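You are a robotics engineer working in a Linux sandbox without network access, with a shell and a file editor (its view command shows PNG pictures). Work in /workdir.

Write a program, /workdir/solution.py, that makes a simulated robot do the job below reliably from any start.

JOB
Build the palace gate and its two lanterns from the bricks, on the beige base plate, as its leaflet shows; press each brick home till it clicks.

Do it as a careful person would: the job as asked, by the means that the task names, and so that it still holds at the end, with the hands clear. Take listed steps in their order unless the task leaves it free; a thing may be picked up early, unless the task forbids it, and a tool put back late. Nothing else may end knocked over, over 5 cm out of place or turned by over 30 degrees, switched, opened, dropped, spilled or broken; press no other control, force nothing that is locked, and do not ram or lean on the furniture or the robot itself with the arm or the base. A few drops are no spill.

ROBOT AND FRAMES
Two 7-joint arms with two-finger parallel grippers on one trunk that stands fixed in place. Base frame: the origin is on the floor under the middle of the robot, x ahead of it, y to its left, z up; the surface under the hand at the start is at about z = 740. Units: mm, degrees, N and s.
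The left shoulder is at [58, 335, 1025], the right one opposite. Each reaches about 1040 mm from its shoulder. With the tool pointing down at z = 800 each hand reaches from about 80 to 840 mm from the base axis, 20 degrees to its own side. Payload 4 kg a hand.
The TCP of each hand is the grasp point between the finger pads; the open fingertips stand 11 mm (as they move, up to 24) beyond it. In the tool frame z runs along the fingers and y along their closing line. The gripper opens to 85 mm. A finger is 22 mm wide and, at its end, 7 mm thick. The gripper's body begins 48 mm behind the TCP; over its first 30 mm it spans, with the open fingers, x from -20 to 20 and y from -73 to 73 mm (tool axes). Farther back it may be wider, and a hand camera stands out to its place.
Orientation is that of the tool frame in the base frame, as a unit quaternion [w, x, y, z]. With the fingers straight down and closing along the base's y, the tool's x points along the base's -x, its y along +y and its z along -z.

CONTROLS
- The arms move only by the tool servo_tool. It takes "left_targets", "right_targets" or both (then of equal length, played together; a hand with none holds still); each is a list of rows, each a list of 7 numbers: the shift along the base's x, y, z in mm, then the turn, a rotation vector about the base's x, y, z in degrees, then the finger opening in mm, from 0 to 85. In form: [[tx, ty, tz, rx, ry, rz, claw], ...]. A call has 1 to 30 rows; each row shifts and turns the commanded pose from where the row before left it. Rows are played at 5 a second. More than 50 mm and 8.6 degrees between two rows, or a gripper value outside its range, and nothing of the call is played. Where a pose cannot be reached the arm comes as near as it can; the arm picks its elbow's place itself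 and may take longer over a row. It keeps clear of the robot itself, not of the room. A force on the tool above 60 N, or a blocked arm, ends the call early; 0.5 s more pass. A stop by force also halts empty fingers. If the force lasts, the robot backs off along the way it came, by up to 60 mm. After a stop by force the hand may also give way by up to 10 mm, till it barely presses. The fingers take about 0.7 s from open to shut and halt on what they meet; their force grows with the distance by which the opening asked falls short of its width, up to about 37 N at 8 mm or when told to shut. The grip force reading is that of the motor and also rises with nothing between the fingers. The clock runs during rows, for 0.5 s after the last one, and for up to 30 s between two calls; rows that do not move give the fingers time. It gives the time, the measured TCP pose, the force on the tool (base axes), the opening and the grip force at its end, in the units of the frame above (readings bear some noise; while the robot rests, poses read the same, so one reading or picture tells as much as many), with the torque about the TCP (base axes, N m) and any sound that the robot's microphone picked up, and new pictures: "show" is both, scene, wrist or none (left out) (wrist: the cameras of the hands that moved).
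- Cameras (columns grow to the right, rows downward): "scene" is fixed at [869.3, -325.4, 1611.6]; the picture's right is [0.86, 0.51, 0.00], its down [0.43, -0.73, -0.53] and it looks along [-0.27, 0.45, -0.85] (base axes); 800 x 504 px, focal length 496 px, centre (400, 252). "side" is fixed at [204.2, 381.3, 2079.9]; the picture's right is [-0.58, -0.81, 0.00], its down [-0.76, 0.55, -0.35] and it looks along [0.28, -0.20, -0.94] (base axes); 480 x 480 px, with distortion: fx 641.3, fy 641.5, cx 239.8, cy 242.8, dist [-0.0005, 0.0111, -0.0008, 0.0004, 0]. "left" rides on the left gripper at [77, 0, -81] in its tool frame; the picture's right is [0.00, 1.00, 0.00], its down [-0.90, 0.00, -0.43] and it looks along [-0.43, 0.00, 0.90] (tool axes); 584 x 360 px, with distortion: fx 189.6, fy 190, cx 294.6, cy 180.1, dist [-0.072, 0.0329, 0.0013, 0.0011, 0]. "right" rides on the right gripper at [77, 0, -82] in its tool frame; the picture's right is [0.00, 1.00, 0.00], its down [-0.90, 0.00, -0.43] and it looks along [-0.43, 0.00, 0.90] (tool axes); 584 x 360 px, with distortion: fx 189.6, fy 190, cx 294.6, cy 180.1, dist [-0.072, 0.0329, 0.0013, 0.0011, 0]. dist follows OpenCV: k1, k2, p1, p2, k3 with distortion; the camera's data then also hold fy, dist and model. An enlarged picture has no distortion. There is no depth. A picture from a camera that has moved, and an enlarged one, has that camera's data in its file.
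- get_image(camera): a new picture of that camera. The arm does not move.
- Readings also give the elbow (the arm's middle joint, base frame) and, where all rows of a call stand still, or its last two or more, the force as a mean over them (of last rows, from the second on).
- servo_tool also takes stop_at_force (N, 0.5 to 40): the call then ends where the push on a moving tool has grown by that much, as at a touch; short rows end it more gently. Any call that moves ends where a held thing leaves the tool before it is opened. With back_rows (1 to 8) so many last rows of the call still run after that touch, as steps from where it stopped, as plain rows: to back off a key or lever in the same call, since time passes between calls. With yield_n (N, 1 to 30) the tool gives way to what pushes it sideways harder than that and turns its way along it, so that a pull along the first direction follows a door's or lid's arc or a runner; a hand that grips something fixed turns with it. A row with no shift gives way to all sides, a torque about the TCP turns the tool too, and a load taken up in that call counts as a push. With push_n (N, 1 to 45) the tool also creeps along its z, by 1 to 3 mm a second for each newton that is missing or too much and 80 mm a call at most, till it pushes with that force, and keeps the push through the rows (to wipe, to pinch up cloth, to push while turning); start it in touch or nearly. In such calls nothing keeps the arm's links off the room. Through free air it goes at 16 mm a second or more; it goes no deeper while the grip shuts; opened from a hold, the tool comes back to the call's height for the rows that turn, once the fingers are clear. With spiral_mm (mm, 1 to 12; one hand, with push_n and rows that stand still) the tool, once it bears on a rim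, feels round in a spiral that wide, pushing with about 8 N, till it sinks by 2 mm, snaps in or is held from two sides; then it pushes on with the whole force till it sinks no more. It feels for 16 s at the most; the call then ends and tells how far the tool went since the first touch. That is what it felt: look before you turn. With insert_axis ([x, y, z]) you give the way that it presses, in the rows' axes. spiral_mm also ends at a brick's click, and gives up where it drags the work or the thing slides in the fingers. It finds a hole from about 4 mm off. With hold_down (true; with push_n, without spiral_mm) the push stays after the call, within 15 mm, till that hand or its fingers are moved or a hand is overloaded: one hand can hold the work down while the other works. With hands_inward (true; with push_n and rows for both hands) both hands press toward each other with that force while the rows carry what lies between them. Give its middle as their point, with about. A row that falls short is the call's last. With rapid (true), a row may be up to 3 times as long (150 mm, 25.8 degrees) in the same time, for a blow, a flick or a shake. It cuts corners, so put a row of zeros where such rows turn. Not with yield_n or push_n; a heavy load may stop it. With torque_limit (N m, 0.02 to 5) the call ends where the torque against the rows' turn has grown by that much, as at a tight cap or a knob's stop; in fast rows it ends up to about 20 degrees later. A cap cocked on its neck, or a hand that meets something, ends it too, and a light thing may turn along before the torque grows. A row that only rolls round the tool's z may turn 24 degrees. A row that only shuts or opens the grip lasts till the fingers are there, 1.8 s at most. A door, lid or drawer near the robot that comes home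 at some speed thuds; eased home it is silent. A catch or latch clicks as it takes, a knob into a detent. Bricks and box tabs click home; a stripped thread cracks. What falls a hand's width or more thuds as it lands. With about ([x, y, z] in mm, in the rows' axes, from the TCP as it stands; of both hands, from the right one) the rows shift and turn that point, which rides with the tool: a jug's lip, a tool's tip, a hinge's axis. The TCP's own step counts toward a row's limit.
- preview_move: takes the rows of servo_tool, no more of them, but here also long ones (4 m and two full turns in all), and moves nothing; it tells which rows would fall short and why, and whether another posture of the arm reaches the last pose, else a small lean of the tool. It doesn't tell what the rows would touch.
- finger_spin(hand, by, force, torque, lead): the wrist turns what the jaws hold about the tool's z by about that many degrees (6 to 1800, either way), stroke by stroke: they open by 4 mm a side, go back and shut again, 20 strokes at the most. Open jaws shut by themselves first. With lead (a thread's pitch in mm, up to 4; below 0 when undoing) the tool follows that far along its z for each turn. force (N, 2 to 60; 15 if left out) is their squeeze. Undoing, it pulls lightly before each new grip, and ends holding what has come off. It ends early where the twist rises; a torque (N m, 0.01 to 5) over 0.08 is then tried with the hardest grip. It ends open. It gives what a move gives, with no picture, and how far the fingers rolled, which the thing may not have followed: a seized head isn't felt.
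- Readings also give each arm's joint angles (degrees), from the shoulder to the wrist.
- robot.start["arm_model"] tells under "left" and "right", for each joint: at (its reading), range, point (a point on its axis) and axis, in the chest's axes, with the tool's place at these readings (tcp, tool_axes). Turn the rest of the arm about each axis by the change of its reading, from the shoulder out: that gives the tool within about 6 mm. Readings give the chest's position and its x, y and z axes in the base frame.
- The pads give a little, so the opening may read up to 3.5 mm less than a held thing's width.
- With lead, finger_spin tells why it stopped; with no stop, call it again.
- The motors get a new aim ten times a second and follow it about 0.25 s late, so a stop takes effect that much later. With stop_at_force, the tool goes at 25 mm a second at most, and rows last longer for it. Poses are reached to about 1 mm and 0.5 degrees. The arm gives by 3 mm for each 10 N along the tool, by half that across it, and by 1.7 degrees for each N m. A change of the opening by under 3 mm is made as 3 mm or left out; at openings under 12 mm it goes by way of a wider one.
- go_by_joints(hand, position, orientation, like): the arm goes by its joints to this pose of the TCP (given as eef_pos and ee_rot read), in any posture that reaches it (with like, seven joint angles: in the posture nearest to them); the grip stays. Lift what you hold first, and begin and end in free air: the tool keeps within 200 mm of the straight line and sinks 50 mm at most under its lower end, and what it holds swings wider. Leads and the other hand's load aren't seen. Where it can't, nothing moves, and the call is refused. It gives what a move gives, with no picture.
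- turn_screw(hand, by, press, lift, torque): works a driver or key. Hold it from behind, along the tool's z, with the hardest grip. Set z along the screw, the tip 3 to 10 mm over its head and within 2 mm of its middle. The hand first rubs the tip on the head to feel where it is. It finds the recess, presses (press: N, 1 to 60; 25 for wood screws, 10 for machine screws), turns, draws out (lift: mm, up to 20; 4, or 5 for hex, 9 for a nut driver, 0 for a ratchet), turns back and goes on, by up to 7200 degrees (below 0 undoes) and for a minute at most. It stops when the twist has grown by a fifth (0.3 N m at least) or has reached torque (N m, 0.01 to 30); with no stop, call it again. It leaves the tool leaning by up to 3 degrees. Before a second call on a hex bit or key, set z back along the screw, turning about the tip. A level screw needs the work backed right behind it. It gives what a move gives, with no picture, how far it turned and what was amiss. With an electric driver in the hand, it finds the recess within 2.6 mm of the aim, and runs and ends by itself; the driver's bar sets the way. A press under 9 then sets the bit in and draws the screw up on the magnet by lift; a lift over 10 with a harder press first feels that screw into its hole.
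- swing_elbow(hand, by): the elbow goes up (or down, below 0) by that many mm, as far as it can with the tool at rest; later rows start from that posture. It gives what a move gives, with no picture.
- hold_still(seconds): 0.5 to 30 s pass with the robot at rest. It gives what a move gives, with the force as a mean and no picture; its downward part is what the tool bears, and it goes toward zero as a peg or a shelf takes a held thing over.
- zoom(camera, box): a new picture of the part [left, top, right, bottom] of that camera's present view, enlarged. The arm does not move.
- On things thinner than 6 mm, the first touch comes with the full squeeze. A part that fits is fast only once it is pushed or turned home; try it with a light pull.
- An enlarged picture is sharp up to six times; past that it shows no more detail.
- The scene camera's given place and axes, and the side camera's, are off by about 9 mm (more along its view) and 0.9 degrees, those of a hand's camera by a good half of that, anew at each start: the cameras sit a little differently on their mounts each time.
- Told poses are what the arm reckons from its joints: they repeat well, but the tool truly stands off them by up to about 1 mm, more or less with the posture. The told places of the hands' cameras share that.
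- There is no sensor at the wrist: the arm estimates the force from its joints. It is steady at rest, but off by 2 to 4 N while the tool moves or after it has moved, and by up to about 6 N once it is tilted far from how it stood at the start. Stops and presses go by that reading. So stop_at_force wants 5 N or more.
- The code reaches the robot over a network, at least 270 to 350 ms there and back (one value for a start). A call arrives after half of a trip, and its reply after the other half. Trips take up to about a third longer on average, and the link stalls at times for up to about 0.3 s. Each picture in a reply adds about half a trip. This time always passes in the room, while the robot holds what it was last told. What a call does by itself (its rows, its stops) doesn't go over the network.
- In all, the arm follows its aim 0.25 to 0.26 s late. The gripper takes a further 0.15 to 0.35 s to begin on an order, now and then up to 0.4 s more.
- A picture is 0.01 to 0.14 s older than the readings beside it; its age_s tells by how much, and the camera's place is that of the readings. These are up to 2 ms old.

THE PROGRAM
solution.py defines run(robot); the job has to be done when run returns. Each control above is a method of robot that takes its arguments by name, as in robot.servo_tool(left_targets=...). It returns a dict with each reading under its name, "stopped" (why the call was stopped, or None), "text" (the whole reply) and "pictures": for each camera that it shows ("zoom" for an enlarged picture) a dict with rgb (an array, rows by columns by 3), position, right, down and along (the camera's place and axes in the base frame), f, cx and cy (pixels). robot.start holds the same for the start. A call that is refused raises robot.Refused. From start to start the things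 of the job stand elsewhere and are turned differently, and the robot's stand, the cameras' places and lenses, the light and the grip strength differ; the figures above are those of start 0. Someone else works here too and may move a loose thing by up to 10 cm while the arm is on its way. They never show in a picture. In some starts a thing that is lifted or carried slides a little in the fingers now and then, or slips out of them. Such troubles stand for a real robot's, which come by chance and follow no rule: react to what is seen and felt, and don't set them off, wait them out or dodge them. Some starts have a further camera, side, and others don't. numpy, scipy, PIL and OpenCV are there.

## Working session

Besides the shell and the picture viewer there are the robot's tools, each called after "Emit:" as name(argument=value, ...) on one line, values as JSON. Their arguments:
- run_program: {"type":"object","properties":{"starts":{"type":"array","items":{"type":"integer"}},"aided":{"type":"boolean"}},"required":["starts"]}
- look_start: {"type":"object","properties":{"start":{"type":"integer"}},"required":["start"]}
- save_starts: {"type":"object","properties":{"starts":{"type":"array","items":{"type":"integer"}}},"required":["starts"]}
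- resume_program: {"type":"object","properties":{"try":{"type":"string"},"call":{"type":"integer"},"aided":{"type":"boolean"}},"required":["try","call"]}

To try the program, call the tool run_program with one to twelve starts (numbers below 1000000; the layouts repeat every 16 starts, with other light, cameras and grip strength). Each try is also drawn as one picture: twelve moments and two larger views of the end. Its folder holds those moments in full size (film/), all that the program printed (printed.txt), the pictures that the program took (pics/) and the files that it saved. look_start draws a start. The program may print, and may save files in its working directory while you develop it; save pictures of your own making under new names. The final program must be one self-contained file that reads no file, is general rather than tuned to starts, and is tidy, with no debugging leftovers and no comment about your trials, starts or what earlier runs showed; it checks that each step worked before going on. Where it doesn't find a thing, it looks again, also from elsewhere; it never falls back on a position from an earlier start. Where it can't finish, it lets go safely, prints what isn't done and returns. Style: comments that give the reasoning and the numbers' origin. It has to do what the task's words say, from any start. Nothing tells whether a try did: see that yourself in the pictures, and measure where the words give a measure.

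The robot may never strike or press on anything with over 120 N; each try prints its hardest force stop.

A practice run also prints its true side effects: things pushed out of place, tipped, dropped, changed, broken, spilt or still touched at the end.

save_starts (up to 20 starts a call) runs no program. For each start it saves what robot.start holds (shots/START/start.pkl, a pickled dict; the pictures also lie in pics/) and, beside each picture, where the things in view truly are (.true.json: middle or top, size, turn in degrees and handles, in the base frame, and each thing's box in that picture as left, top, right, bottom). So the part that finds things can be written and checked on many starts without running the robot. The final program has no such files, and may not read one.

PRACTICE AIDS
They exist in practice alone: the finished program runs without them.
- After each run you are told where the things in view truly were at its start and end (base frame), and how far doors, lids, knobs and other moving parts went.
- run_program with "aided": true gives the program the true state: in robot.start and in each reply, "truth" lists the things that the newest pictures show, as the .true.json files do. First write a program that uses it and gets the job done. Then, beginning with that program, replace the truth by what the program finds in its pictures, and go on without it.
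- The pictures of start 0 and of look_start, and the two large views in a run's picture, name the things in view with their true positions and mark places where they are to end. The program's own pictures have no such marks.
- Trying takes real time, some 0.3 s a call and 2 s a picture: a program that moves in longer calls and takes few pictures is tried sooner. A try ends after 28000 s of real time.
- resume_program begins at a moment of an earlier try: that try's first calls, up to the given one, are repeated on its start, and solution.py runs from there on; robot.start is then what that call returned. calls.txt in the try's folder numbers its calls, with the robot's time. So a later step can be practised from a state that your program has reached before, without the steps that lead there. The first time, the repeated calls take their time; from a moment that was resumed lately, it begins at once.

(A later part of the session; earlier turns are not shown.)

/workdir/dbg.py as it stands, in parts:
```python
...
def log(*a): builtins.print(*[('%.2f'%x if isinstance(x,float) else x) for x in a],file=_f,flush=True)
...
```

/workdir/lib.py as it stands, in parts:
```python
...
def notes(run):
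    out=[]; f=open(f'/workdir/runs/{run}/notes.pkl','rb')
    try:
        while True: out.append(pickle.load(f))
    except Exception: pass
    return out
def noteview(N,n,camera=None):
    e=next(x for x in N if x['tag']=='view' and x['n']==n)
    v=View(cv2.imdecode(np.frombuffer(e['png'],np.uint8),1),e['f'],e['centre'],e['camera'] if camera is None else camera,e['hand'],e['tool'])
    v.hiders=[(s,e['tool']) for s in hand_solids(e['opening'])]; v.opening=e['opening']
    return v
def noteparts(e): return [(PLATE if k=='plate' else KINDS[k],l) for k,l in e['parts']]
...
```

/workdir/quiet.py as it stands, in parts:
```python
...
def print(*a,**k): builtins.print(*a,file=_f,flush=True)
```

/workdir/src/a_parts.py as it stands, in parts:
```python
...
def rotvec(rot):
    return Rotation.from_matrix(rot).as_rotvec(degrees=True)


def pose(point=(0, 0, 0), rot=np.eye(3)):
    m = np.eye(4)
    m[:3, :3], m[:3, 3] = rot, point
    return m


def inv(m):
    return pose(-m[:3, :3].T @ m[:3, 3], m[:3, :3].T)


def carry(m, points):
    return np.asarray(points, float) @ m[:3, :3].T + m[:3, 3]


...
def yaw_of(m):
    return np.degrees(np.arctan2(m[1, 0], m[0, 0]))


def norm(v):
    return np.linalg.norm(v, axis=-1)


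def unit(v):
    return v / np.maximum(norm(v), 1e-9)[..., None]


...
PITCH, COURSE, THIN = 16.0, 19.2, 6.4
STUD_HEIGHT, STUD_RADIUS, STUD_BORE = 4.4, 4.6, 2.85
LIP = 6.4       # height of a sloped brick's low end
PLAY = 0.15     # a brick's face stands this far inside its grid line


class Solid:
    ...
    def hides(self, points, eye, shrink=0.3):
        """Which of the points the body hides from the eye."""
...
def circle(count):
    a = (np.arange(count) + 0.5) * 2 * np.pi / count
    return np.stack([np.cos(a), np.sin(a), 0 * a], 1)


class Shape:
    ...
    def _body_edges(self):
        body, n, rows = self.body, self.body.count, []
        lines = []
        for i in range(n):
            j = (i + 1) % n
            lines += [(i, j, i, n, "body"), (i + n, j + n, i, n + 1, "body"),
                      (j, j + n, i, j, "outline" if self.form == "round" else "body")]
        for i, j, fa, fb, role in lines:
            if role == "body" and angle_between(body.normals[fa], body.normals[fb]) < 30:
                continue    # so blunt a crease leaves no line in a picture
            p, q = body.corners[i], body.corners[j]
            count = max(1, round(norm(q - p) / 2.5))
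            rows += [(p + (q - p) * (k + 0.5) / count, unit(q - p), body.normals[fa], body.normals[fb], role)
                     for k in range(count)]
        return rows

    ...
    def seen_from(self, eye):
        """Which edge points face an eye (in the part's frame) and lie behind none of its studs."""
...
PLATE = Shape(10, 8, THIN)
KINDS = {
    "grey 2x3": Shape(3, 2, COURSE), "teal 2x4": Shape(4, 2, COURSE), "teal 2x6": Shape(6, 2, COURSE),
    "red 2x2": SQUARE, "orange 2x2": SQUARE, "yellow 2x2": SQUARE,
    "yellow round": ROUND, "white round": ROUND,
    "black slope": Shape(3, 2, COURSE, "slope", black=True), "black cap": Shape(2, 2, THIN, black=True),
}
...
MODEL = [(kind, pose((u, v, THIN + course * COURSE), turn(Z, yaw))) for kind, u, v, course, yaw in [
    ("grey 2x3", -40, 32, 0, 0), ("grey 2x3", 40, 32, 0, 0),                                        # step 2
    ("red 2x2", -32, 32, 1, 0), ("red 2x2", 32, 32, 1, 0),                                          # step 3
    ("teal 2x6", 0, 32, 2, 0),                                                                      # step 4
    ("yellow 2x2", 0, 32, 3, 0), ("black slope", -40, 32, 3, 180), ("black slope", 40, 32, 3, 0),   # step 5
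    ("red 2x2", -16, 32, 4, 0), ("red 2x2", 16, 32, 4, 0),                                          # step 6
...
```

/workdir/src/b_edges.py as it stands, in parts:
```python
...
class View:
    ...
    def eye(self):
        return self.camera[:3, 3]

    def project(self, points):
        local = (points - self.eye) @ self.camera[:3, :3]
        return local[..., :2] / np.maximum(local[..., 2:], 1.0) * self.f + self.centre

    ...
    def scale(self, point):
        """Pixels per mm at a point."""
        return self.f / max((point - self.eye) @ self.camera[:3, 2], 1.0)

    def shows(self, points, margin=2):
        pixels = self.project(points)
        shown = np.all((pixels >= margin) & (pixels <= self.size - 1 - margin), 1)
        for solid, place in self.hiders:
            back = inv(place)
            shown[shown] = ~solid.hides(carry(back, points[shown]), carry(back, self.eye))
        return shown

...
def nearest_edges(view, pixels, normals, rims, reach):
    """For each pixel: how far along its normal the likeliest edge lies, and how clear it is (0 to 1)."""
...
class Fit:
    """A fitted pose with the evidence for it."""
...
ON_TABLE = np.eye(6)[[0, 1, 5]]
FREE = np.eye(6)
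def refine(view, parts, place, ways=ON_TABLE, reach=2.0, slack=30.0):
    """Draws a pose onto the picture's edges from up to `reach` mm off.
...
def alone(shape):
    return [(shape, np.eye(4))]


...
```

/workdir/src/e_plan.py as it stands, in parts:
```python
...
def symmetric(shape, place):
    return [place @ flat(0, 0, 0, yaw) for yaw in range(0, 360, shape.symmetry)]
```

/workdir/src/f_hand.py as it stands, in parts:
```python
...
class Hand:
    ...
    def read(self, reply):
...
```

```bash
cd /workdir && cat > pm.py <<'E'
import sys,re,numpy as np,matplotlib; matplotlib.use('Agg')
import matplotlib.pyplot as plt
sets=[]
for r in sys.argv[1:]:
    cur=None
    for l in open(f'runs/{r}/log.txt'):
        if l.startswith('PROBE'):
            a=[np.array(x.split(),float) for x in re.findall(r'\[([^\]]*)\]',l)]
            if cur is None: cur=[r+' '+l[6:18],[]]; sets.append(cur)
            cur[1].append(np.r_[a[1],a[3][2]])
        elif l.startswith('RESULT'): cur[0]+=' '+('CLICK' if 'True' in l else 'no'); cur=None
n=len(sets); c=4; fig,ax=plt.subplots((n+c-1)//c,c,figsize=(18,4*((n+c-1)//c)),squeeze=False)
for a,(t,p) in zip(ax.flat,sets):
    p=np.array(p); s=a.scatter(p[:,0],p[:,1],c=p[:,2],s=150,cmap='jet'); a.set_title(t); a.set_aspect('equal'); a.grid()
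    for q in p: a.text(q[0],q[1]+.12,'%.1f'%q[2],fontsize=8)
    a.plot(*p[-1,:2],'kx')
plt.tight_layout(); plt.savefig('v/t.png',dpi=90)
E
python3 pm.py 014_start6 014_start10 014_start3; grep -hE "^(RESULT|HOME|CONTACT)" runs/014_start{6,10,3}/log.txt
```

```text
CONTACT 0 grey 2x3 [-0.34  2.52  4.15]
RESULT 0 grey 2x3 False F 44 [-0.99  1.65 -2.63]
CONTACT 0 grey 2x3 [-0.5  -0.    3.86]
RESULT 0 grey 2x3 False F 41 [-0.52 -0.1   3.78]
CONTACT 0 grey 2x3 [-0.7  -0.36  3.65]
RESULT 0 grey 2x3 False F 42 [-0.66 -0.32  3.47]
CONTACT 0 grey 2x3 [-0.69  1.19  3.92]
RESULT 0 grey 2x3 False F 41 [-2.11  0.9   3.23]
CONTACT 0 grey 2x3 [-0.37 -0.54  3.11]
RESULT 0 grey 2x3 True F 28 [-1.77 -1.15 -1.31]
HOME 0 grey 2x3 [ 0.78  0.01 -0.43] [ 0.04 -0.37 -0.11]
CONTACT 1 grey 2x3 [0.66 2.7  3.93]
RESULT 1 grey 2x3 True F 16 [ 0.7   2.43 -0.07]
HOME 1 grey 2x3 [0.02 0.02 0.17] [ 0.15  0.28 -0.14]
CONTACT 2 red 2x2 [-0.76 -0.16  3.41]
RESULT 2 red 2x2 False F 40 [ 0.88 -0.15  3.21]
CONTACT 2 red 2x2 [-1.69 -0.08  4.08]
RESULT 2 red 2x2 True F 28 [-0.96 -0.08  0.2 ]
HOME 2 red 2x2 [ 0.2  -1.25 -1.  ] [-0.05 -0.21  0.12]
CONTACT 3 red 2x2 [-1.41  0.29  3.91]
RESULT 3 red 2x2 False F 43 [-1.59  2.36  3.02]
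CONTACT 3 red 2x2 [-2.03  0.74  6.4 ]
RESULT 3 red 2x2 True F 25 [-1.97  1.18  3.1 ]
HOME 3 red 2x2 [-1.43 -0.06 -0.81] [ 0.27  1.17 -0.05]
CONTACT 4 teal 2x6 [ 0.12 -0.2   4.06]
RESULT 4 teal 2x6 True F 28 [-0.46 -0.49  0.45]
HOME 4 teal 2x6 [ 0.54 -0.13 -0.07] [ 0.12 -0.23 -0.01]
CONTACT 5 yellow 2x2 [-0.31 -0.39  4.17]
RESULT 5 yellow 2x2 False F 41 [-0.3  -2.02  3.47]
CONTACT 5 yellow 2x2 [-0.92  0.54  2.62]
RESULT 5 yellow 2x2 True F 13 [-1.24 -0.04 -0.38]
HOME 5 yellow 2x2 [-0.74 -0.49  0.18] [-0.09  0.91  0.27]
CONTACT 0 grey 2x3 [0.17 1.49 3.1 ]
RESULT 0 grey 2x3 True F 12 [ 0.43  2.09 -0.  ]
HOME 0 grey 2x3 [-0.83  0.03 -0.27] [-0.    0.4  -0.09]
CONTACT 1 grey 2x3 [1.5  2.25 3.12]
RESULT 1 grey 2x3 True F 11 [ 0.89  1.69 -0.2 ]
HOME 1 grey 2x3 [ 0.55 -0.   -0.22] [-0.39 -0.12  0.01]Traceback (most recent call last):
  File "/workdir/pm.py", line 1, in <module>
    import sys,re,numpy as np,matplotlib; matplotlib.use('Agg')
    ^^^^^^^^^^^^^^^^^^^^^^^^^^^^^^^^^^^^
ModuleNotFoundError: No module named 'matplotlib'
```

```bash
cd /workdir && cat > pm.py <<'E'
import sys,re,numpy as np,cv2
sets=[]
for r in sys.argv[1:]:
    cur=None
    for l in open(f'runs/{r}/log.txt'):
        if l.startswith('PROBE'):
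            a=[np.array(x.split(),float) for x in re.findall(r'\[([^\]]*)\]',l)]
            if cur is None: cur=[r[4:]+' '+l[6:16],[]]; sets.append(cur)
            cur[1].append(np.r_[a[1],a[3][2]])
        elif l.startswith('RESULT'): cur[0]+=' '+('CLICK' if 'True' in l else 'no'); cur=None
ims=[]
for t,p in sets:
    im=np.full((360,360,3),255,np.uint8); p=np.array(p)
    for k in range(-3,4): cv2.line(im,(180+k*50,0),(180+k*50,360),(200,)*3 if k else (0,0,0)); cv2.line(im,(0,180+k*50),(360,180+k*50),(200,)*3 if k else (0,0,0))
    for i,q in enumerate(p):
        c=cv2.applyColorMap(np.uint8([[np.clip((q[2]-p[:,2].min())/max(np.ptp(p[:,2]),1),0,1)*255]]),cv2.COLORMAP_JET)[0,0].tolist()
        xy=(int(180+50*q[0]),int(180-50*q[1])); cv2.circle(im,xy,8,c,-1 if i<len(p)-1 else 2); cv2.putText(im,'%.1f'%q[2],(xy[0]-12,xy[1]-9),0,.4,(0,0,0),1,cv2.LINE_AA)
    cv2.putText(im,t,(3,14),0,.5,(0,0,200),1,cv2.LINE_AA); cv2.rectangle(im,(0,0),(359,359),0); ims.append(im)
c=5
while len(ims)%c: ims.append(ims[0]*0)
cv2.imwrite('v/t.png',np.vstack([np.hstack(ims[i:i+c]) for i in range(0,len(ims),c)]))
E
python3 pm.py 014_start6 014_start10 014_start3
```

```text
(no output)
```

View /workdir/v/t.png

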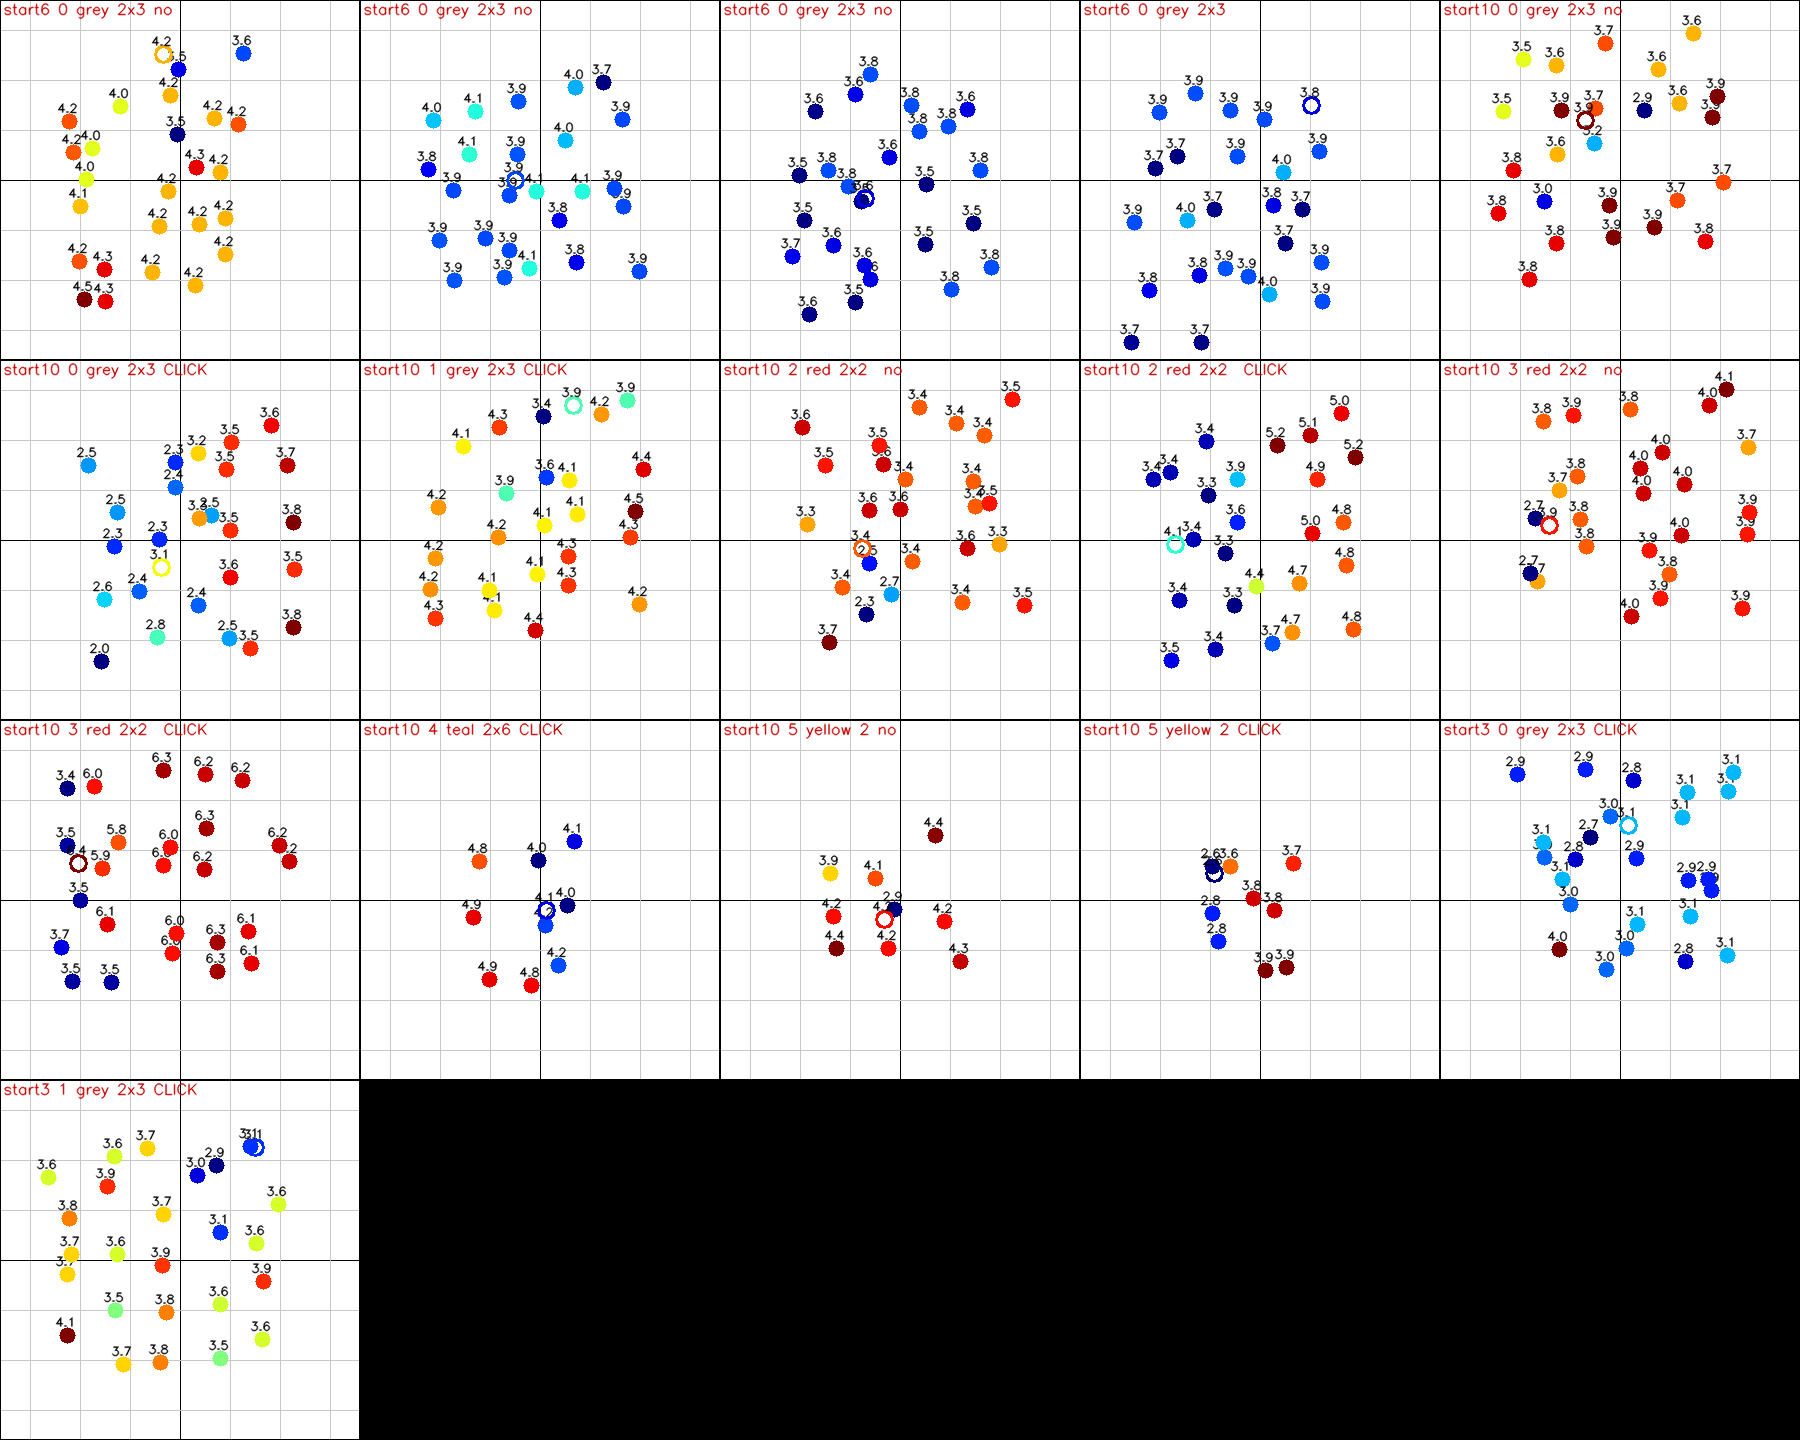

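```bash
cd /workdir
cat > home.py <<'E'
from lib import *
import re,sys
def homes(run):
    N=notes(run); out=[]; views=[]
    for l in open(f'runs/{run}/log.txt'):
        if l.startswith('    view'): views.append(int(l.split()[1]))
        if l.startswith('HOME'):
            k=int(l.split()[1]); a,b=views[-2:]
            h=next(e for e in N if e['tag']=='held' and e['n']==a); s=next(e for e in N if e['tag']=='seat' and e['n']==b)
            vh,vs=noteview(N,a,s['camera']),noteview(N,b,s['camera'])
            held=s['camera']@inv(h['camera'])@h['pose']; shape=KINDS[MODEL[k][0]]
            true=min(symmetric(shape,s['pose']@MODEL[k][1]),key=lambda p:norm(rotvec(p[:3,:3]@held[:3,:3].T)))
            out.append(dict(run=run,k=k,vh=vh,vs=vs,held=held,true=true,plate=s['pose'],shape=shape,parts=noteparts(s)))
    return out
if __name__=='__main__':
    H=homes('014_start10')+homes('014_start3'); ims=[]
    for h in H:
        v=h['vh']; T=v.tool[:3,:3]
        print(h['k'],(h['held']-h['true'])[:3,3]@T,rotvec(h['held'][:3,:3]@h['true'][:3,:3].T)@T,'%.2f %.2f'%(Fit(v,alone(h['shape']),h['held']).match,Fit(v,alone(h['shape']),h['true']).match))
    for h in [H[i] for i in map(int,sys.argv[1:])]:
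        v=h['vh']; k=3
        im=cv2.resize(np.clip(v.rgb*1.5,0,255).astype(np.uint8)[:,:,::-1],None,fx=k,fy=k,interpolation=cv2.INTER_CUBIC)
        for p,c in ((h['true'],(0,255,0)),(h['held'],(255,255,0))):
            for q in (v.project(Fit(v,alone(h['shape']),p).points)+.5)*k-.5: cv2.circle(im,tuple(int(round(x*8)) for x in q),12,c,-1,cv2.LINE_AA,3)
        ims.append(im[:,430:1330])
    cv2.imwrite('v/t.png',np.hstack(ims))
E
python3 home.py 2 3
```

```text
0 [-0.72 -0.08  0.33] [ 0.01 -0.38  0.12] 0.67 0.52
1 [ 0.01 -0.01 -0.18] [ 0.14 -0.28  0.14] 0.53 0.50
2 [-1.28  0.22  0.86] [-0.21 -0.02 -0.12] 0.58 0.28
3 [-1.43  0.04  0.81] [ 0.24 -1.07  0.06] 0.64 0.41
4 [-0.46 -0.22 -0.01] [-0.08 -0.26  0.  ] 0.74 0.40
5 [-0.68  0.44 -0.19] [-0.12 -0.92 -0.29] 0.57 0.23
0 [-0.84 -0.02  0.27] [ 0.04 -0.38  0.09] 0.66 0.40
1 [-0.55  0.    0.12] [ 0.39 -0.12 -0.01] 0.61 0.37
```

View /workdir/v/t.png

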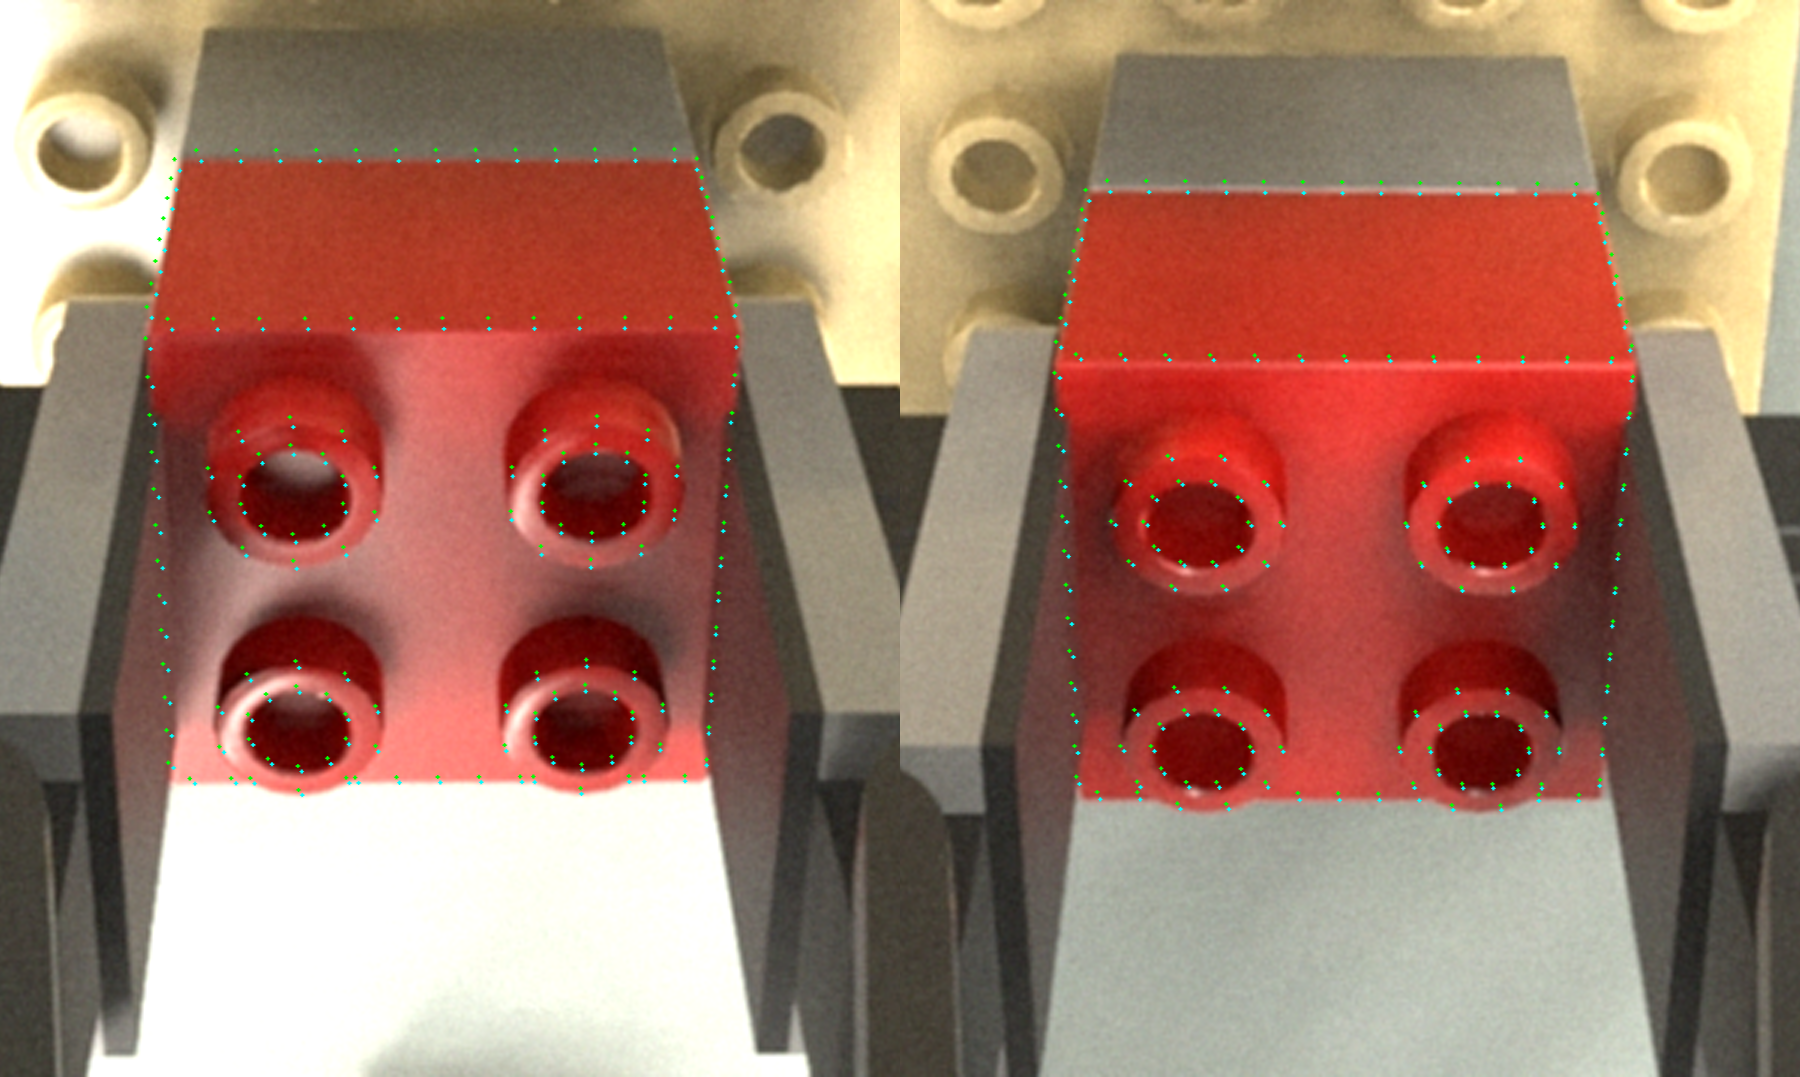

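```bash
cd /workdir && cat > home2.py <<'E'
from home import *
H=homes('014_start10')+homes('014_start3'); ims=[]
for i,h in enumerate(H):
    v=h['vs']; T=v.tool[:3,:3]; k=h['k']
    parts=h['parts']; allp=parts+[(KINDS[MODEL[k][0]],MODEL[k][1])]
    v.hiders.append((h['shape'].bounds,h['true']))
    f0=Fit(v,parts,h['plate']); f1=refine(v,parts,refine(v,parts,h['plate'],FREE,1.0).pose,FREE,.6)
    v.hiders.pop()
    d=lambda p:((p@MODEL[k][1])-h['true'])[:3,3]@T
    b=refine(v,alone(h['shape']),h['held'],FREE[:3],.7)
    print(k,'f %.0f %.0f'%(v.f,h['vh'].f),'m %.2f %.2f'%(f0.match,f1.match),'free tilt',rotvec(f1.pose[:3,:3]@h['plate'][:3,:3].T)@T,'seat moves',d(f1.pose),'held',(h['held']-h['true'])[:3,3]@T,'held in seat view',(b.pose-h['true'])[:3,3]@T)
    if str(i) in sys.argv[1:]:
        K=3; f=Fit(v,allp,h['plate'])
        im=cv2.resize(np.clip(v.rgb,0,255).astype(np.uint8)[:,:,::-1],None,fx=K,fy=K,interpolation=cv2.INTER_CUBIC)
        px=v.project(f.points)
        for p,q,w in zip(px,f.pixels,f.weights):
            if w>.15:
                a=(p+.5)*K-.5; b=a+(q-p)*K*8
                cv2.line(im,tuple(int(x*8) for x in a),tuple(int(x*8) for x in b),(255,0,0),1,cv2.LINE_AA,3); cv2.circle(im,tuple(int(x*8) for x in a),10,(0,255,0),-1,cv2.LINE_AA,3)
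        ims.append(im)
cv2.imwrite('v/t.png',np.vstack(ims))
E
python3 home2.py 2
```

```text
0 f 403 678 m 0.73 0.76 free tilt [-0.25  0.15 -0.06] seat moves [ 0.11  0.01 -0.24] held [-0.72 -0.08  0.33] held in seat view [-0.43 -0.11  0.13]
1 f 442 742 m 0.66 0.67 free tilt [ 0.02 -0.08  0.02] seat moves [ 0.    0.   -0.02] held [ 0.01 -0.01 -0.18] held in seat view [-0.1  -0.04  0.02]
2 f 328 742 m 0.78 0.78 free tilt [-0.08 -0.2   0.  ] seat moves [ 0.06 -0.03 -0.18] held [-1.28  0.22  0.86] held in seat view [-1.55  0.18  1.45]
3 f 328 742 m 0.72 0.79 free tilt [ 0.19 -0.48 -0.05] seat moves [ 0.22  0.1  -0.27] held [-1.43  0.04  0.81] held in seat view [-1.7   0.01  1.42]
4 f 382 395 m 0.83 0.84 free tilt [-0.18  0.15  0.02] seat moves [-0.1  -0.11 -0.22] held [-0.46 -0.22 -0.01] held in seat view [-0.39 -0.2  -0.03]
5 f 440 742 m 0.75 0.76 free tilt [0.09 0.04 0.  ] seat moves [-0.03  0.09 -0.07] held [-0.68  0.44 -0.19] held in seat view [-0.76  0.47  0.08]
0 f 329 667 m 0.77 0.79 free tilt [-0.18 -0.1  -0.02] seat moves [-0.02 -0.    0.05] held [-0.84 -0.02  0.27] held in seat view [-0.61 -0.13  0.36]
1 f 403 665 m 0.64 0.64 free tilt [0.04 0.01 0.02] seat moves [ 0.02 -0.   -0.04] held [-0.55  0.    0.12] held in seat view [-0.5  -0.05  0.16]
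```

View /workdir/v/t.png

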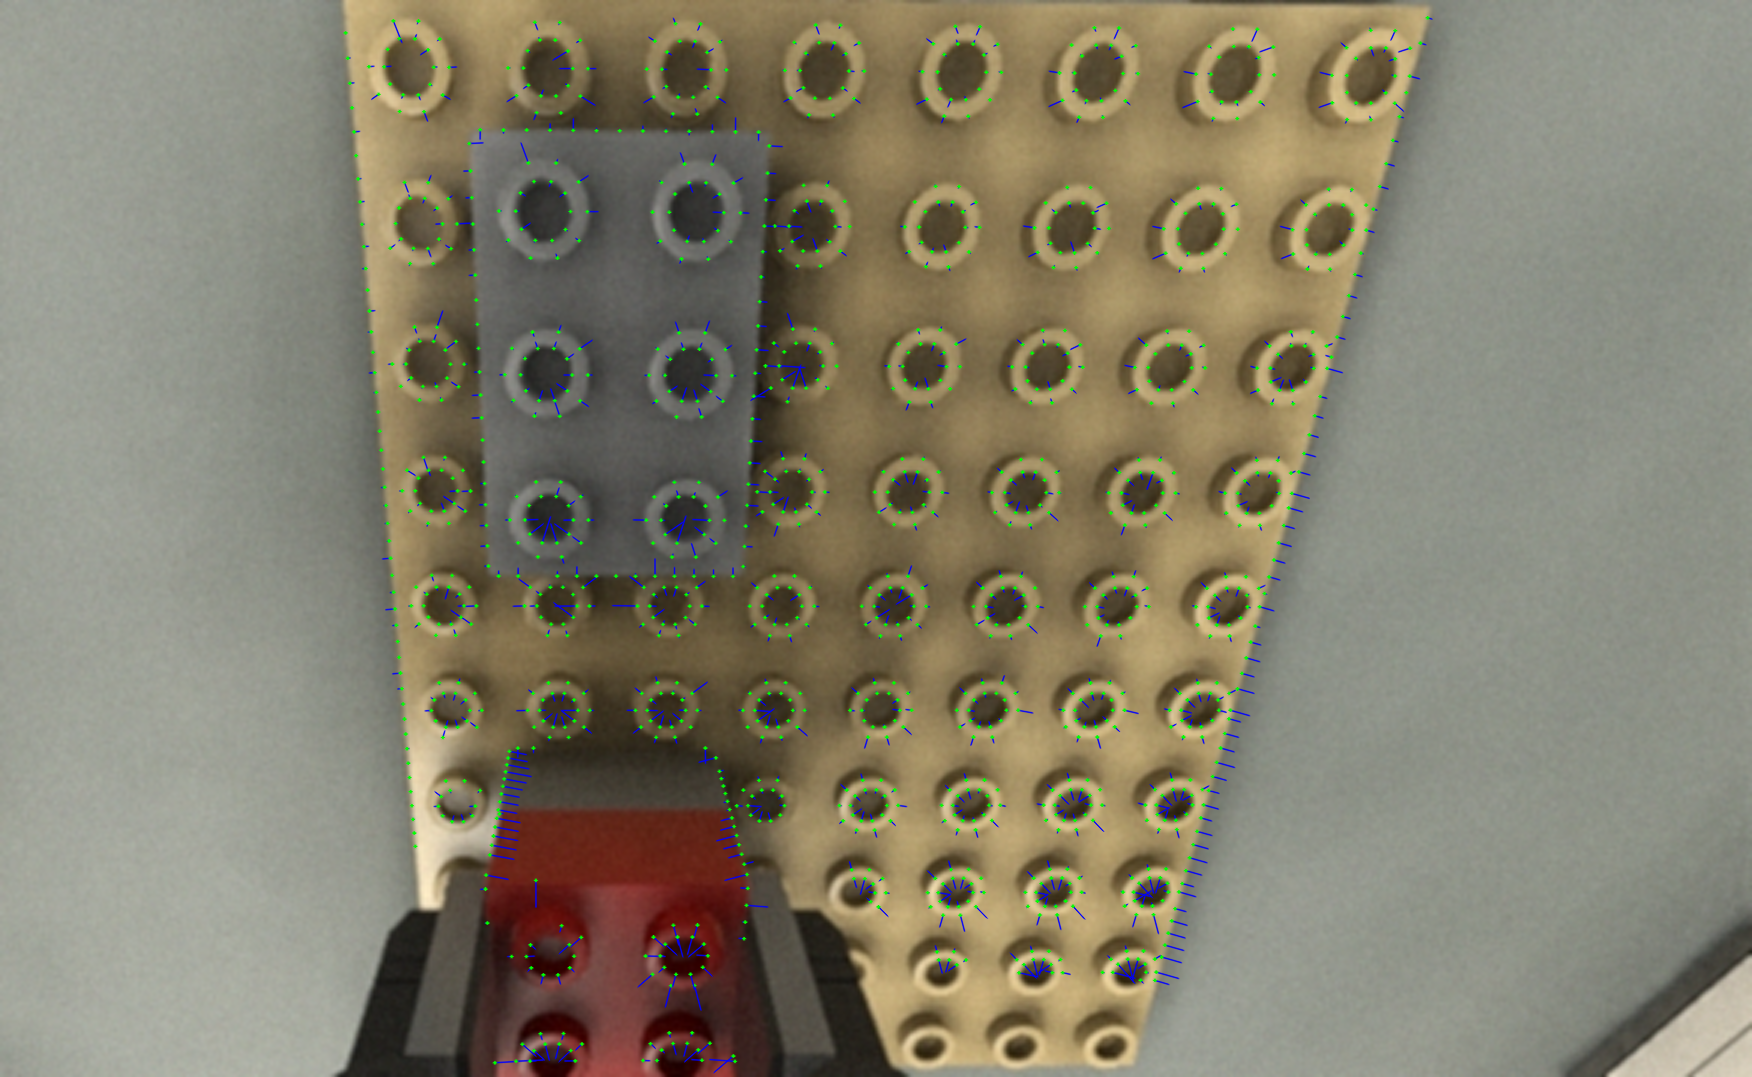

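```bash
cd /workdir && cat > bundle.py <<'E'
from home import *
names=['stud_h','stud_r','bore','play','plate_play','course','thin','bevel_top','bevel_bot','bevel_vert','fscale','k1','cx','cy']
def derivs(shape,local,plate):
    P=shape.points; n=len(P); D=np.zeros((n,10,3)); st=shape.on_stud
    D[st,0]=Z
    near=shape.studs[norm(P[:,None,:2]-shape.studs[:,:2]).argmin(1)]; r=(P-near)*(1,1,0); out=norm(r)>3.7
    D[st&out,1]=unit(r)[st&out]; D[st&~out,2]=unit(r)[st&~out]
    ns=(shape.face_a+shape.face_b); b=~st
    D[b,4 if plate else 3]=-(ns*(1,1,0))[b]
    if plate: D[:,6]=np.outer(np.minimum(P[:,2]/THIN,1)-1,Z)
    else:
        lvl=round((local[2,3]-THIN)/COURSE); D[:,5]=np.outer(lvl+np.minimum(P[:,2]/shape.height,1),Z)
        for k,m in ((7,ns[:,2]>.5),(8,ns[:,2]<-.5),(9,abs(ns[:,2])<.5)): D[b&m,k]=-ns[b&m]
    return D
def rows(v,parts,place):
    R=[]
    for shape,local in parts:
        m=place@local; seen=shape.seen_from(carry(inv(m),v.eye)); P=carry(m,shape.points)
        seen[seen]=v.shows(P[seen])
        for s2,l2 in parts:
            back=inv(place@l2); sol=s2.body
            seen[seen]=~sol.hides(carry(back,P[seen]),carry(back,v.eye))
        if seen.sum()<3: continue
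        D=derivs(shape,local,shape is PLATE)[seen]@m[:3,:3].T; P=P[seen]; T=shape.tangents[seen]@m[:3,:3].T
        px=v.project(P); nr=unit(v.project(P+T*.1)-px)[:,::-1]*(1,-1)
        near=max(1.2,.45*v.scale(P.mean(0)))
        off,clear=nearest_edges(v,px,nr,shape.light_rim[seen],2*near); w=clear/(1+(off/near)**2)**2
        rate=lambda d:np.sum((v.project(P+.01*d)-px)*nr,1)/.01
        A=np.stack([rate(D[:,k]) for k in range(10)],1)
        c=(px-v.centre); q=np.sum((c/v.f)**2,1)[:,None]
        A=np.column_stack([A,np.sum(c*nr,1)*.01,np.sum(c*q*nr,1)*.01,nr*v.f/190])
        B=np.stack([rate(wy[:3]+np.cross(np.radians(wy[3:]),P-place[:3,3])) for wy in FREE],1)
        s=v.scale(P.mean(0)); R.append((A/s,B/s,off/s,w))
    return [np.concatenate(x) for x in zip(*R)]
for run in sys.argv[1:]:
    N=notes(run); S=np.zeros((14,14)); g=np.zeros(14); last=None; cnt=0
    for e in N:
        if e['tag']=='held': last=e
        if e['tag'] not in('seat','held','sight') or e['match']<.55: continue
        v=noteview(N,e['n'],e['camera']); parts=noteparts(e)
        if e['tag']=='seat': v.hiders.append((KINDS[last['parts'][0][0]].bounds,last['pose']))
        else: parts=[(parts[0][0],pose((0,0,THIN)))]; e=dict(e,pose=e['pose']@pose((0,0,-THIN)))
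        p=refine(v,parts,e['pose'],FREE,.7,(3,3,3,.5,.5,3)).pose
        A,B,o,w=rows(v,parts,p); W=np.sqrt(w)[:,None]; A,B,o=A*W,B*W,o*W[:,0]
        Q=np.linalg.pinv(B); A=A-B@(Q@A); o=o-B@(Q@o); S+=A.T@A; g+=A.T@o; cnt+=1
    for free in (range(10),range(14)):
        i=list(free); C=np.linalg.inv(S[np.ix_(i,i)]+np.eye(len(i))*.02); x=C@g[i]
        print(run,cnt,' '.join('%s %.2f(%.2f)'%(names[k],x[k],.15*C[k,k]**.5) for k in i))
E
python3 bundle.py 014_start10 014_start3 014_start6 012_start6 012_start10
```

```text
014_start10 75 stud_h -0.25(0.01) stud_r 0.03(0.00) bore -0.02(0.00) play -0.01(0.01) plate_play 0.05(0.00) course -0.01(0.01) thin -0.49(0.04) bevel_top 0.09(0.01) bevel_bot 0.07(0.01) bevel_vert 0.10(0.01)
014_start10 75 stud_h -0.25(0.01) stud_r 0.03(0.00) bore -0.02(0.00) play 0.04(0.01) plate_play 0.03(0.00) course -0.08(0.01) thin -0.51(0.04) bevel_top 0.07(0.01) bevel_bot 0.05(0.01) bevel_vert 0.07(0.01) fscale -0.75(0.05) k1 -0.11(0.02) cx -0.17(0.02) cy -1.06(0.06)
014_start3 25 stud_h -0.27(0.02) stud_r 0.03(0.00) bore -0.01(0.00) play -0.10(0.02) plate_play 0.03(0.01) course 0.09(0.02) thin -0.76(0.07) bevel_top 0.15(0.02) bevel_bot 0.16(0.02) bevel_vert 0.18(0.02)
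014_start3 25 stud_h -0.27(0.02) stud_r 0.03(0.00) bore -0.01(0.00) play -0.07(0.03) plate_play 0.03(0.01) course -0.13(0.07) thin -0.71(0.08) bevel_top 0.13(0.02) bevel_bot 0.12(0.02) bevel_vert 0.14(0.02) fscale -1.20(0.48) k1 0.03(0.03) cx -0.10(0.08) cy -2.02(0.42)
014_start6 18 stud_h -0.14(0.03) stud_r 0.02(0.00) bore 0.02(0.00) play 0.07(0.05) plate_play 0.01(0.01) course -0.52(0.75) thin 0.00(1.06) bevel_top 0.04(0.04) bevel_bot -0.06(0.25) bevel_vert 0.03(0.04)
014_start6 18 stud_h -0.20(0.04) stud_r 0.02(0.00) bore 0.02(0.00) play 0.01(0.05) plate_play 0.06(0.02) course -0.46(0.75) thin 0.00(1.06) bevel_top 0.10(0.04) bevel_bot -0.01(0.25) bevel_vert 0.09(0.04) fscale 0.38(0.57) k1 -0.13(0.03) cx -0.33(0.06) cy -0.23(0.51)
012_start6 28 stud_h -0.29(0.01) stud_r 0.00(0.00) bore 0.06(0.00) play -0.08(0.02) plate_play 0.12(0.01) course -0.08(0.01) thin -0.55(0.07) bevel_top 0.13(0.02) bevel_bot 0.08(0.02) bevel_vert 0.16(0.02)
012_start6 28 stud_h -0.29(0.02) stud_r 0.00(0.00) bore 0.06(0.00) play -0.02(0.02) plate_play 0.11(0.01) course -0.28(0.02) thin -0.44(0.07) bevel_top 0.09(0.02) bevel_bot 0.04(0.02) bevel_vert 0.10(0.02) fscale -1.30(0.18) k1 -0.06(0.03) cx -0.15(0.06) cy -1.96(0.16)
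012_start10 38 stud_h -0.29(0.01) stud_r 0.04(0.00) bore -0.03(0.00) play -0.09(0.02) plate_play 0.06(0.00) course 0.15(0.02) thin -0.47(0.05) bevel_top 0.13(0.02) bevel_bot 0.11(0.02) bevel_vert 0.17(0.02)
012_start10 38 stud_h -0.28(0.01) stud_r 0.04(0.00) bore -0.03(0.00) play -0.08(0.02) plate_play 0.06(0.01) course 0.15(0.03) thin -0.50(0.05) bevel_top 0.12(0.02) bevel_bot 0.12(0.02) bevel_vert 0.17(0.02) fscale 0.27(0.10) k1 -0.12(0.03) cx -0.34(0.04) cy -0.17(0.10)
```

```bash
cd /workdir && python3 - <<'E'
p='src/a_parts.py'; s=open(p).read()
s=s.replace('''STUD_HEIGHT, STUD_RADIUS, STUD_BORE = 4.4, 4.6, 2.85
LIP = 6.4       # height of a sloped brick's low end
PLAY = 0.15     # a brick's face stands this far inside its grid line
''','''STUD_HEIGHT, STUD_RADIUS, STUD_BORE = 4.13, 4.63, 2.85     # of the rims, measured in enlarged pictures
LIP = 6.4       # height of a sloped brick's low end
PLAY = 0.13     # a brick's face stands this far inside its grid line
BEVEL = 0.11    # and a rounded edge shows this far inside both its faces
''')
s=s.replace('''            p, q = body.corners[i], body.corners[j]
''','''            p, q = body.corners[[i, j]] - BEVEL * (role == "body") * (body.normals[fa] + body.normals[fb])
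''')
open(p,'w').write(s)
E
cat > home3.py <<'E'
from home import *
H=homes('014_start10')+homes('014_start3')
for i,h in enumerate(H):
    v=h['vs']; T=v.tool[:3,:3]; k=h['k']; parts=h['parts']; sh=h['shape']
    v.hiders.append((sh.bounds,h['true']))
    f1=refine(v,parts,refine(v,parts,h['plate'],FREE,1.0,(3,3,3,.3,.3,3)).pose,FREE,.6,(3,3,3,.3,.3,3))
    v.hiders.pop()
    true=f1.pose@inv(h['plate'])@h['true']; ways=np.kron(np.eye(2),T.T); slack=(3,.3,3,.2,3,.3)
    b=refine(h['vh'],alone(sh),refine(h['vh'],alone(sh),true,ways,1.5,slack).pose,ways,.7,slack)
    c=refine(h['vh'],alone(sh),true,ways[[0,1,2,5]],1.)
    c=refine(h['vh'],alone(sh),c.pose,ways[[0,1,2,5]],.6)
    d=refine(h['vh'],alone(sh),true,ways[[0,1,5]],1.)
    print(k,'m %.2f %.2f'%(f1.match,b.match),'held',(b.pose-true)[:3,3]@T,rotvec(b.pose[:3,:3]@true[:3,:3].T)@T,'level',(c.pose-true)[:3,3]@T,'z known',(d.pose-true)[:3,3]@T,'%.2f'%d.match)
E
python3 home3.py
```

```text
0 m 0.81 0.69 held [ 0.06 -0.01 -0.17] [ 0.03 -0.11  0.12] level [ 0.16  0.   -0.23] z known [-0.05 -0.   -0.  ] 0.68
1 m 0.71 0.53 held [ 0.34  0.03 -0.42] [0.02 0.06 0.03] level [ 0.3   0.04 -0.41] z known [-0.06  0.1   0.  ] 0.52
2 m 0.79 0.59 held [-0.71  0.16  0.51] [0.06 0.55 0.1 ] level [-0.81  0.16  0.54] z known [-0.51  0.21  0.  ] 0.56
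3 m 0.80 0.66 held [-0.95 -0.02  0.38] [ 0.02 -0.54 -0.07] level [-0.96 -0.    0.6 ] z known [-0.4  -0.02  0.  ] 0.63
4 m 0.86 0.76 held [-0.13 -0.06  0.06] [ 0.03 -0.22 -0.  ] level [ 0.01 -0.04 -0.04] z known [-0.02 -0.05  0.  ] 0.75
5 m 0.77 0.58 held [-0.04  0.2  -0.54] [ 0.1  -0.51 -0.09] level [-0.27  0.25 -0.02] z known [-0.29  0.25  0.  ] 0.57
0 m 0.79 0.66 held [-0.24  0.03 -0.3 ] [ 0.03 -0.18  0.02] level [-0.08  0.05 -0.38] z known [-0.43  0.06  0.  ] 0.64
1 m 0.69 0.61 held [-0.01  0.09 -0.3 ] [ 0.07  0.07 -0.12] level [-0.08  0.12 -0.27] z known [-0.33  0.15  0.  ] 0.61
```

```bash
cd /workdir && cat > offs.py <<'E'
from lib import *
import sys
for run in sys.argv[1:]:
    N=notes(run); res={}
    for e in N:
        if e['tag']=='held': last=e
        if e['tag']!='seat' or e['match']<.55: continue
        v=noteview(N,e['n'],e['camera']); parts=noteparts(e)
        v.hiders.append((KINDS[last['parts'][0][0]].bounds,last['pose'])); base=list(v.hiders)
        v.hiders=base+[(s.bounds,e['pose']@l) for s,l in parts[1:]]
        p=refine(v,parts[:1],e['pose'],FREE,.7,(3,3,3,.3,.3,3)).pose
        for i,(s,l) in enumerate(parts[1:]):
            v.hiders=base+[(s2.body,p@l2) for j,(s2,l2) in enumerate(parts[1:]) if j!=i]
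            f=refine(v,alone(s),p@l,ON_TABLE,.8)
            if len(f.points)>60 and f.match>.4:
                r=inv(p@l)@f.pose; res.setdefault(i,[]).append('%d%s(%.2f %.2f %.1f)'%(e['n'],v.hand[0],*r[:2,3],yaw_of(r)))
    for i in res: print(run,i,' '.join(res[i]))
E
python3 offs.py 014_start10 014_start3 012_start6 012_start10
```

```text
014_start10 0 39r(-0.07 -0.35 0.5) 53r(-0.11 0.04 -0.1) 55r(-0.11 0.03 -0.1) 57r(-0.13 0.09 -0.0) 59r(-0.11 0.05 -0.0) 61r(-0.11 0.04 -0.1) 63r(-0.11 0.06 0.0) 67l(-0.03 0.13 0.2) 69l(-0.04 0.00 -0.1) 71l(-0.02 -0.03 -0.2) 73l(-0.01 -0.05 -0.2)
014_start10 1 39r(0.05 -0.07 0.1) 41r(0.07 -0.04 0.1) 43r(0.04 -0.05 0.0) 45r(0.06 -0.03 0.1) 47r(0.03 -0.06 0.1) 49r(0.02 -0.05 0.0) 53r(-0.16 -0.10 -0.1) 77r(0.07 -0.13 -0.1) 79r(0.02 -0.02 0.0) 81r(0.05 -0.10 0.0) 83r(0.06 -0.14 0.0) 85r(0.05 -0.11 -0.1) 87r(0.06 -0.14 -0.1)
014_start10 2 53r(-0.24 -0.02 0.0) 55r(-0.22 -0.04 -0.1) 57r(-0.25 0.03 -0.1) 59r(-0.23 -0.00 0.0) 61r(-0.25 0.03 -0.0) 63r(-0.24 0.02 -0.0)
014_start10 4 77r(0.06 -0.03 -0.1) 79r(0.02 -0.01 -0.2) 81r(0.03 0.01 -0.1) 83r(0.08 -0.19 0.1) 85r(0.07 -0.15 0.0) 87r(0.06 -0.24 0.2)
014_start3 0 28l(-0.17 0.06 0.3) 30l(-0.24 0.07 0.3) 32l(-0.27 -0.05 0.5) 34l(-0.21 0.15 -0.1)
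012_start6 0 21l(0.03 -0.04 0.1) 23l(0.05 -0.04 0.2) 27l(-0.10 -0.07 -0.0) 29l(-0.11 -0.11 -0.2) 31l(-0.13 -0.14 -0.2) 33l(-0.07 -0.02 0.1) 35l(-0.06 -0.06 0.0) 37l(-0.09 -0.05 0.1) 39l(-0.06 -0.05 -0.0) 41l(-0.12 -0.00 0.2)
012_start6 1 27l(-0.15 0.03 -0.0) 29l(-0.08 -0.02 -0.1) 31l(-0.10 0.03 -0.0) 33l(-0.08 0.01 -0.1) 35l(-0.06 0.02 0.0) 37l(-0.06 0.02 0.0) 39l(-0.08 -0.01 -0.0) 41l(-0.07 -0.02 -0.1)
012_start10 0 23r(0.04 -0.00 0.0) 37r(0.00 -0.13 -0.1)
012_start10 1 37r(-0.02 -0.14 0.1) 39r(-0.06 -0.15 0.1) 41r(-0.05 -0.16 0.0) 43r(-0.07 -0.18 0.0) 45r(-0.05 -0.16 0.0) 47r(-0.05 -0.12 0.0) 49r(-0.03 -0.15 0.0) 51r(-0.03 -0.14 0.1)
```

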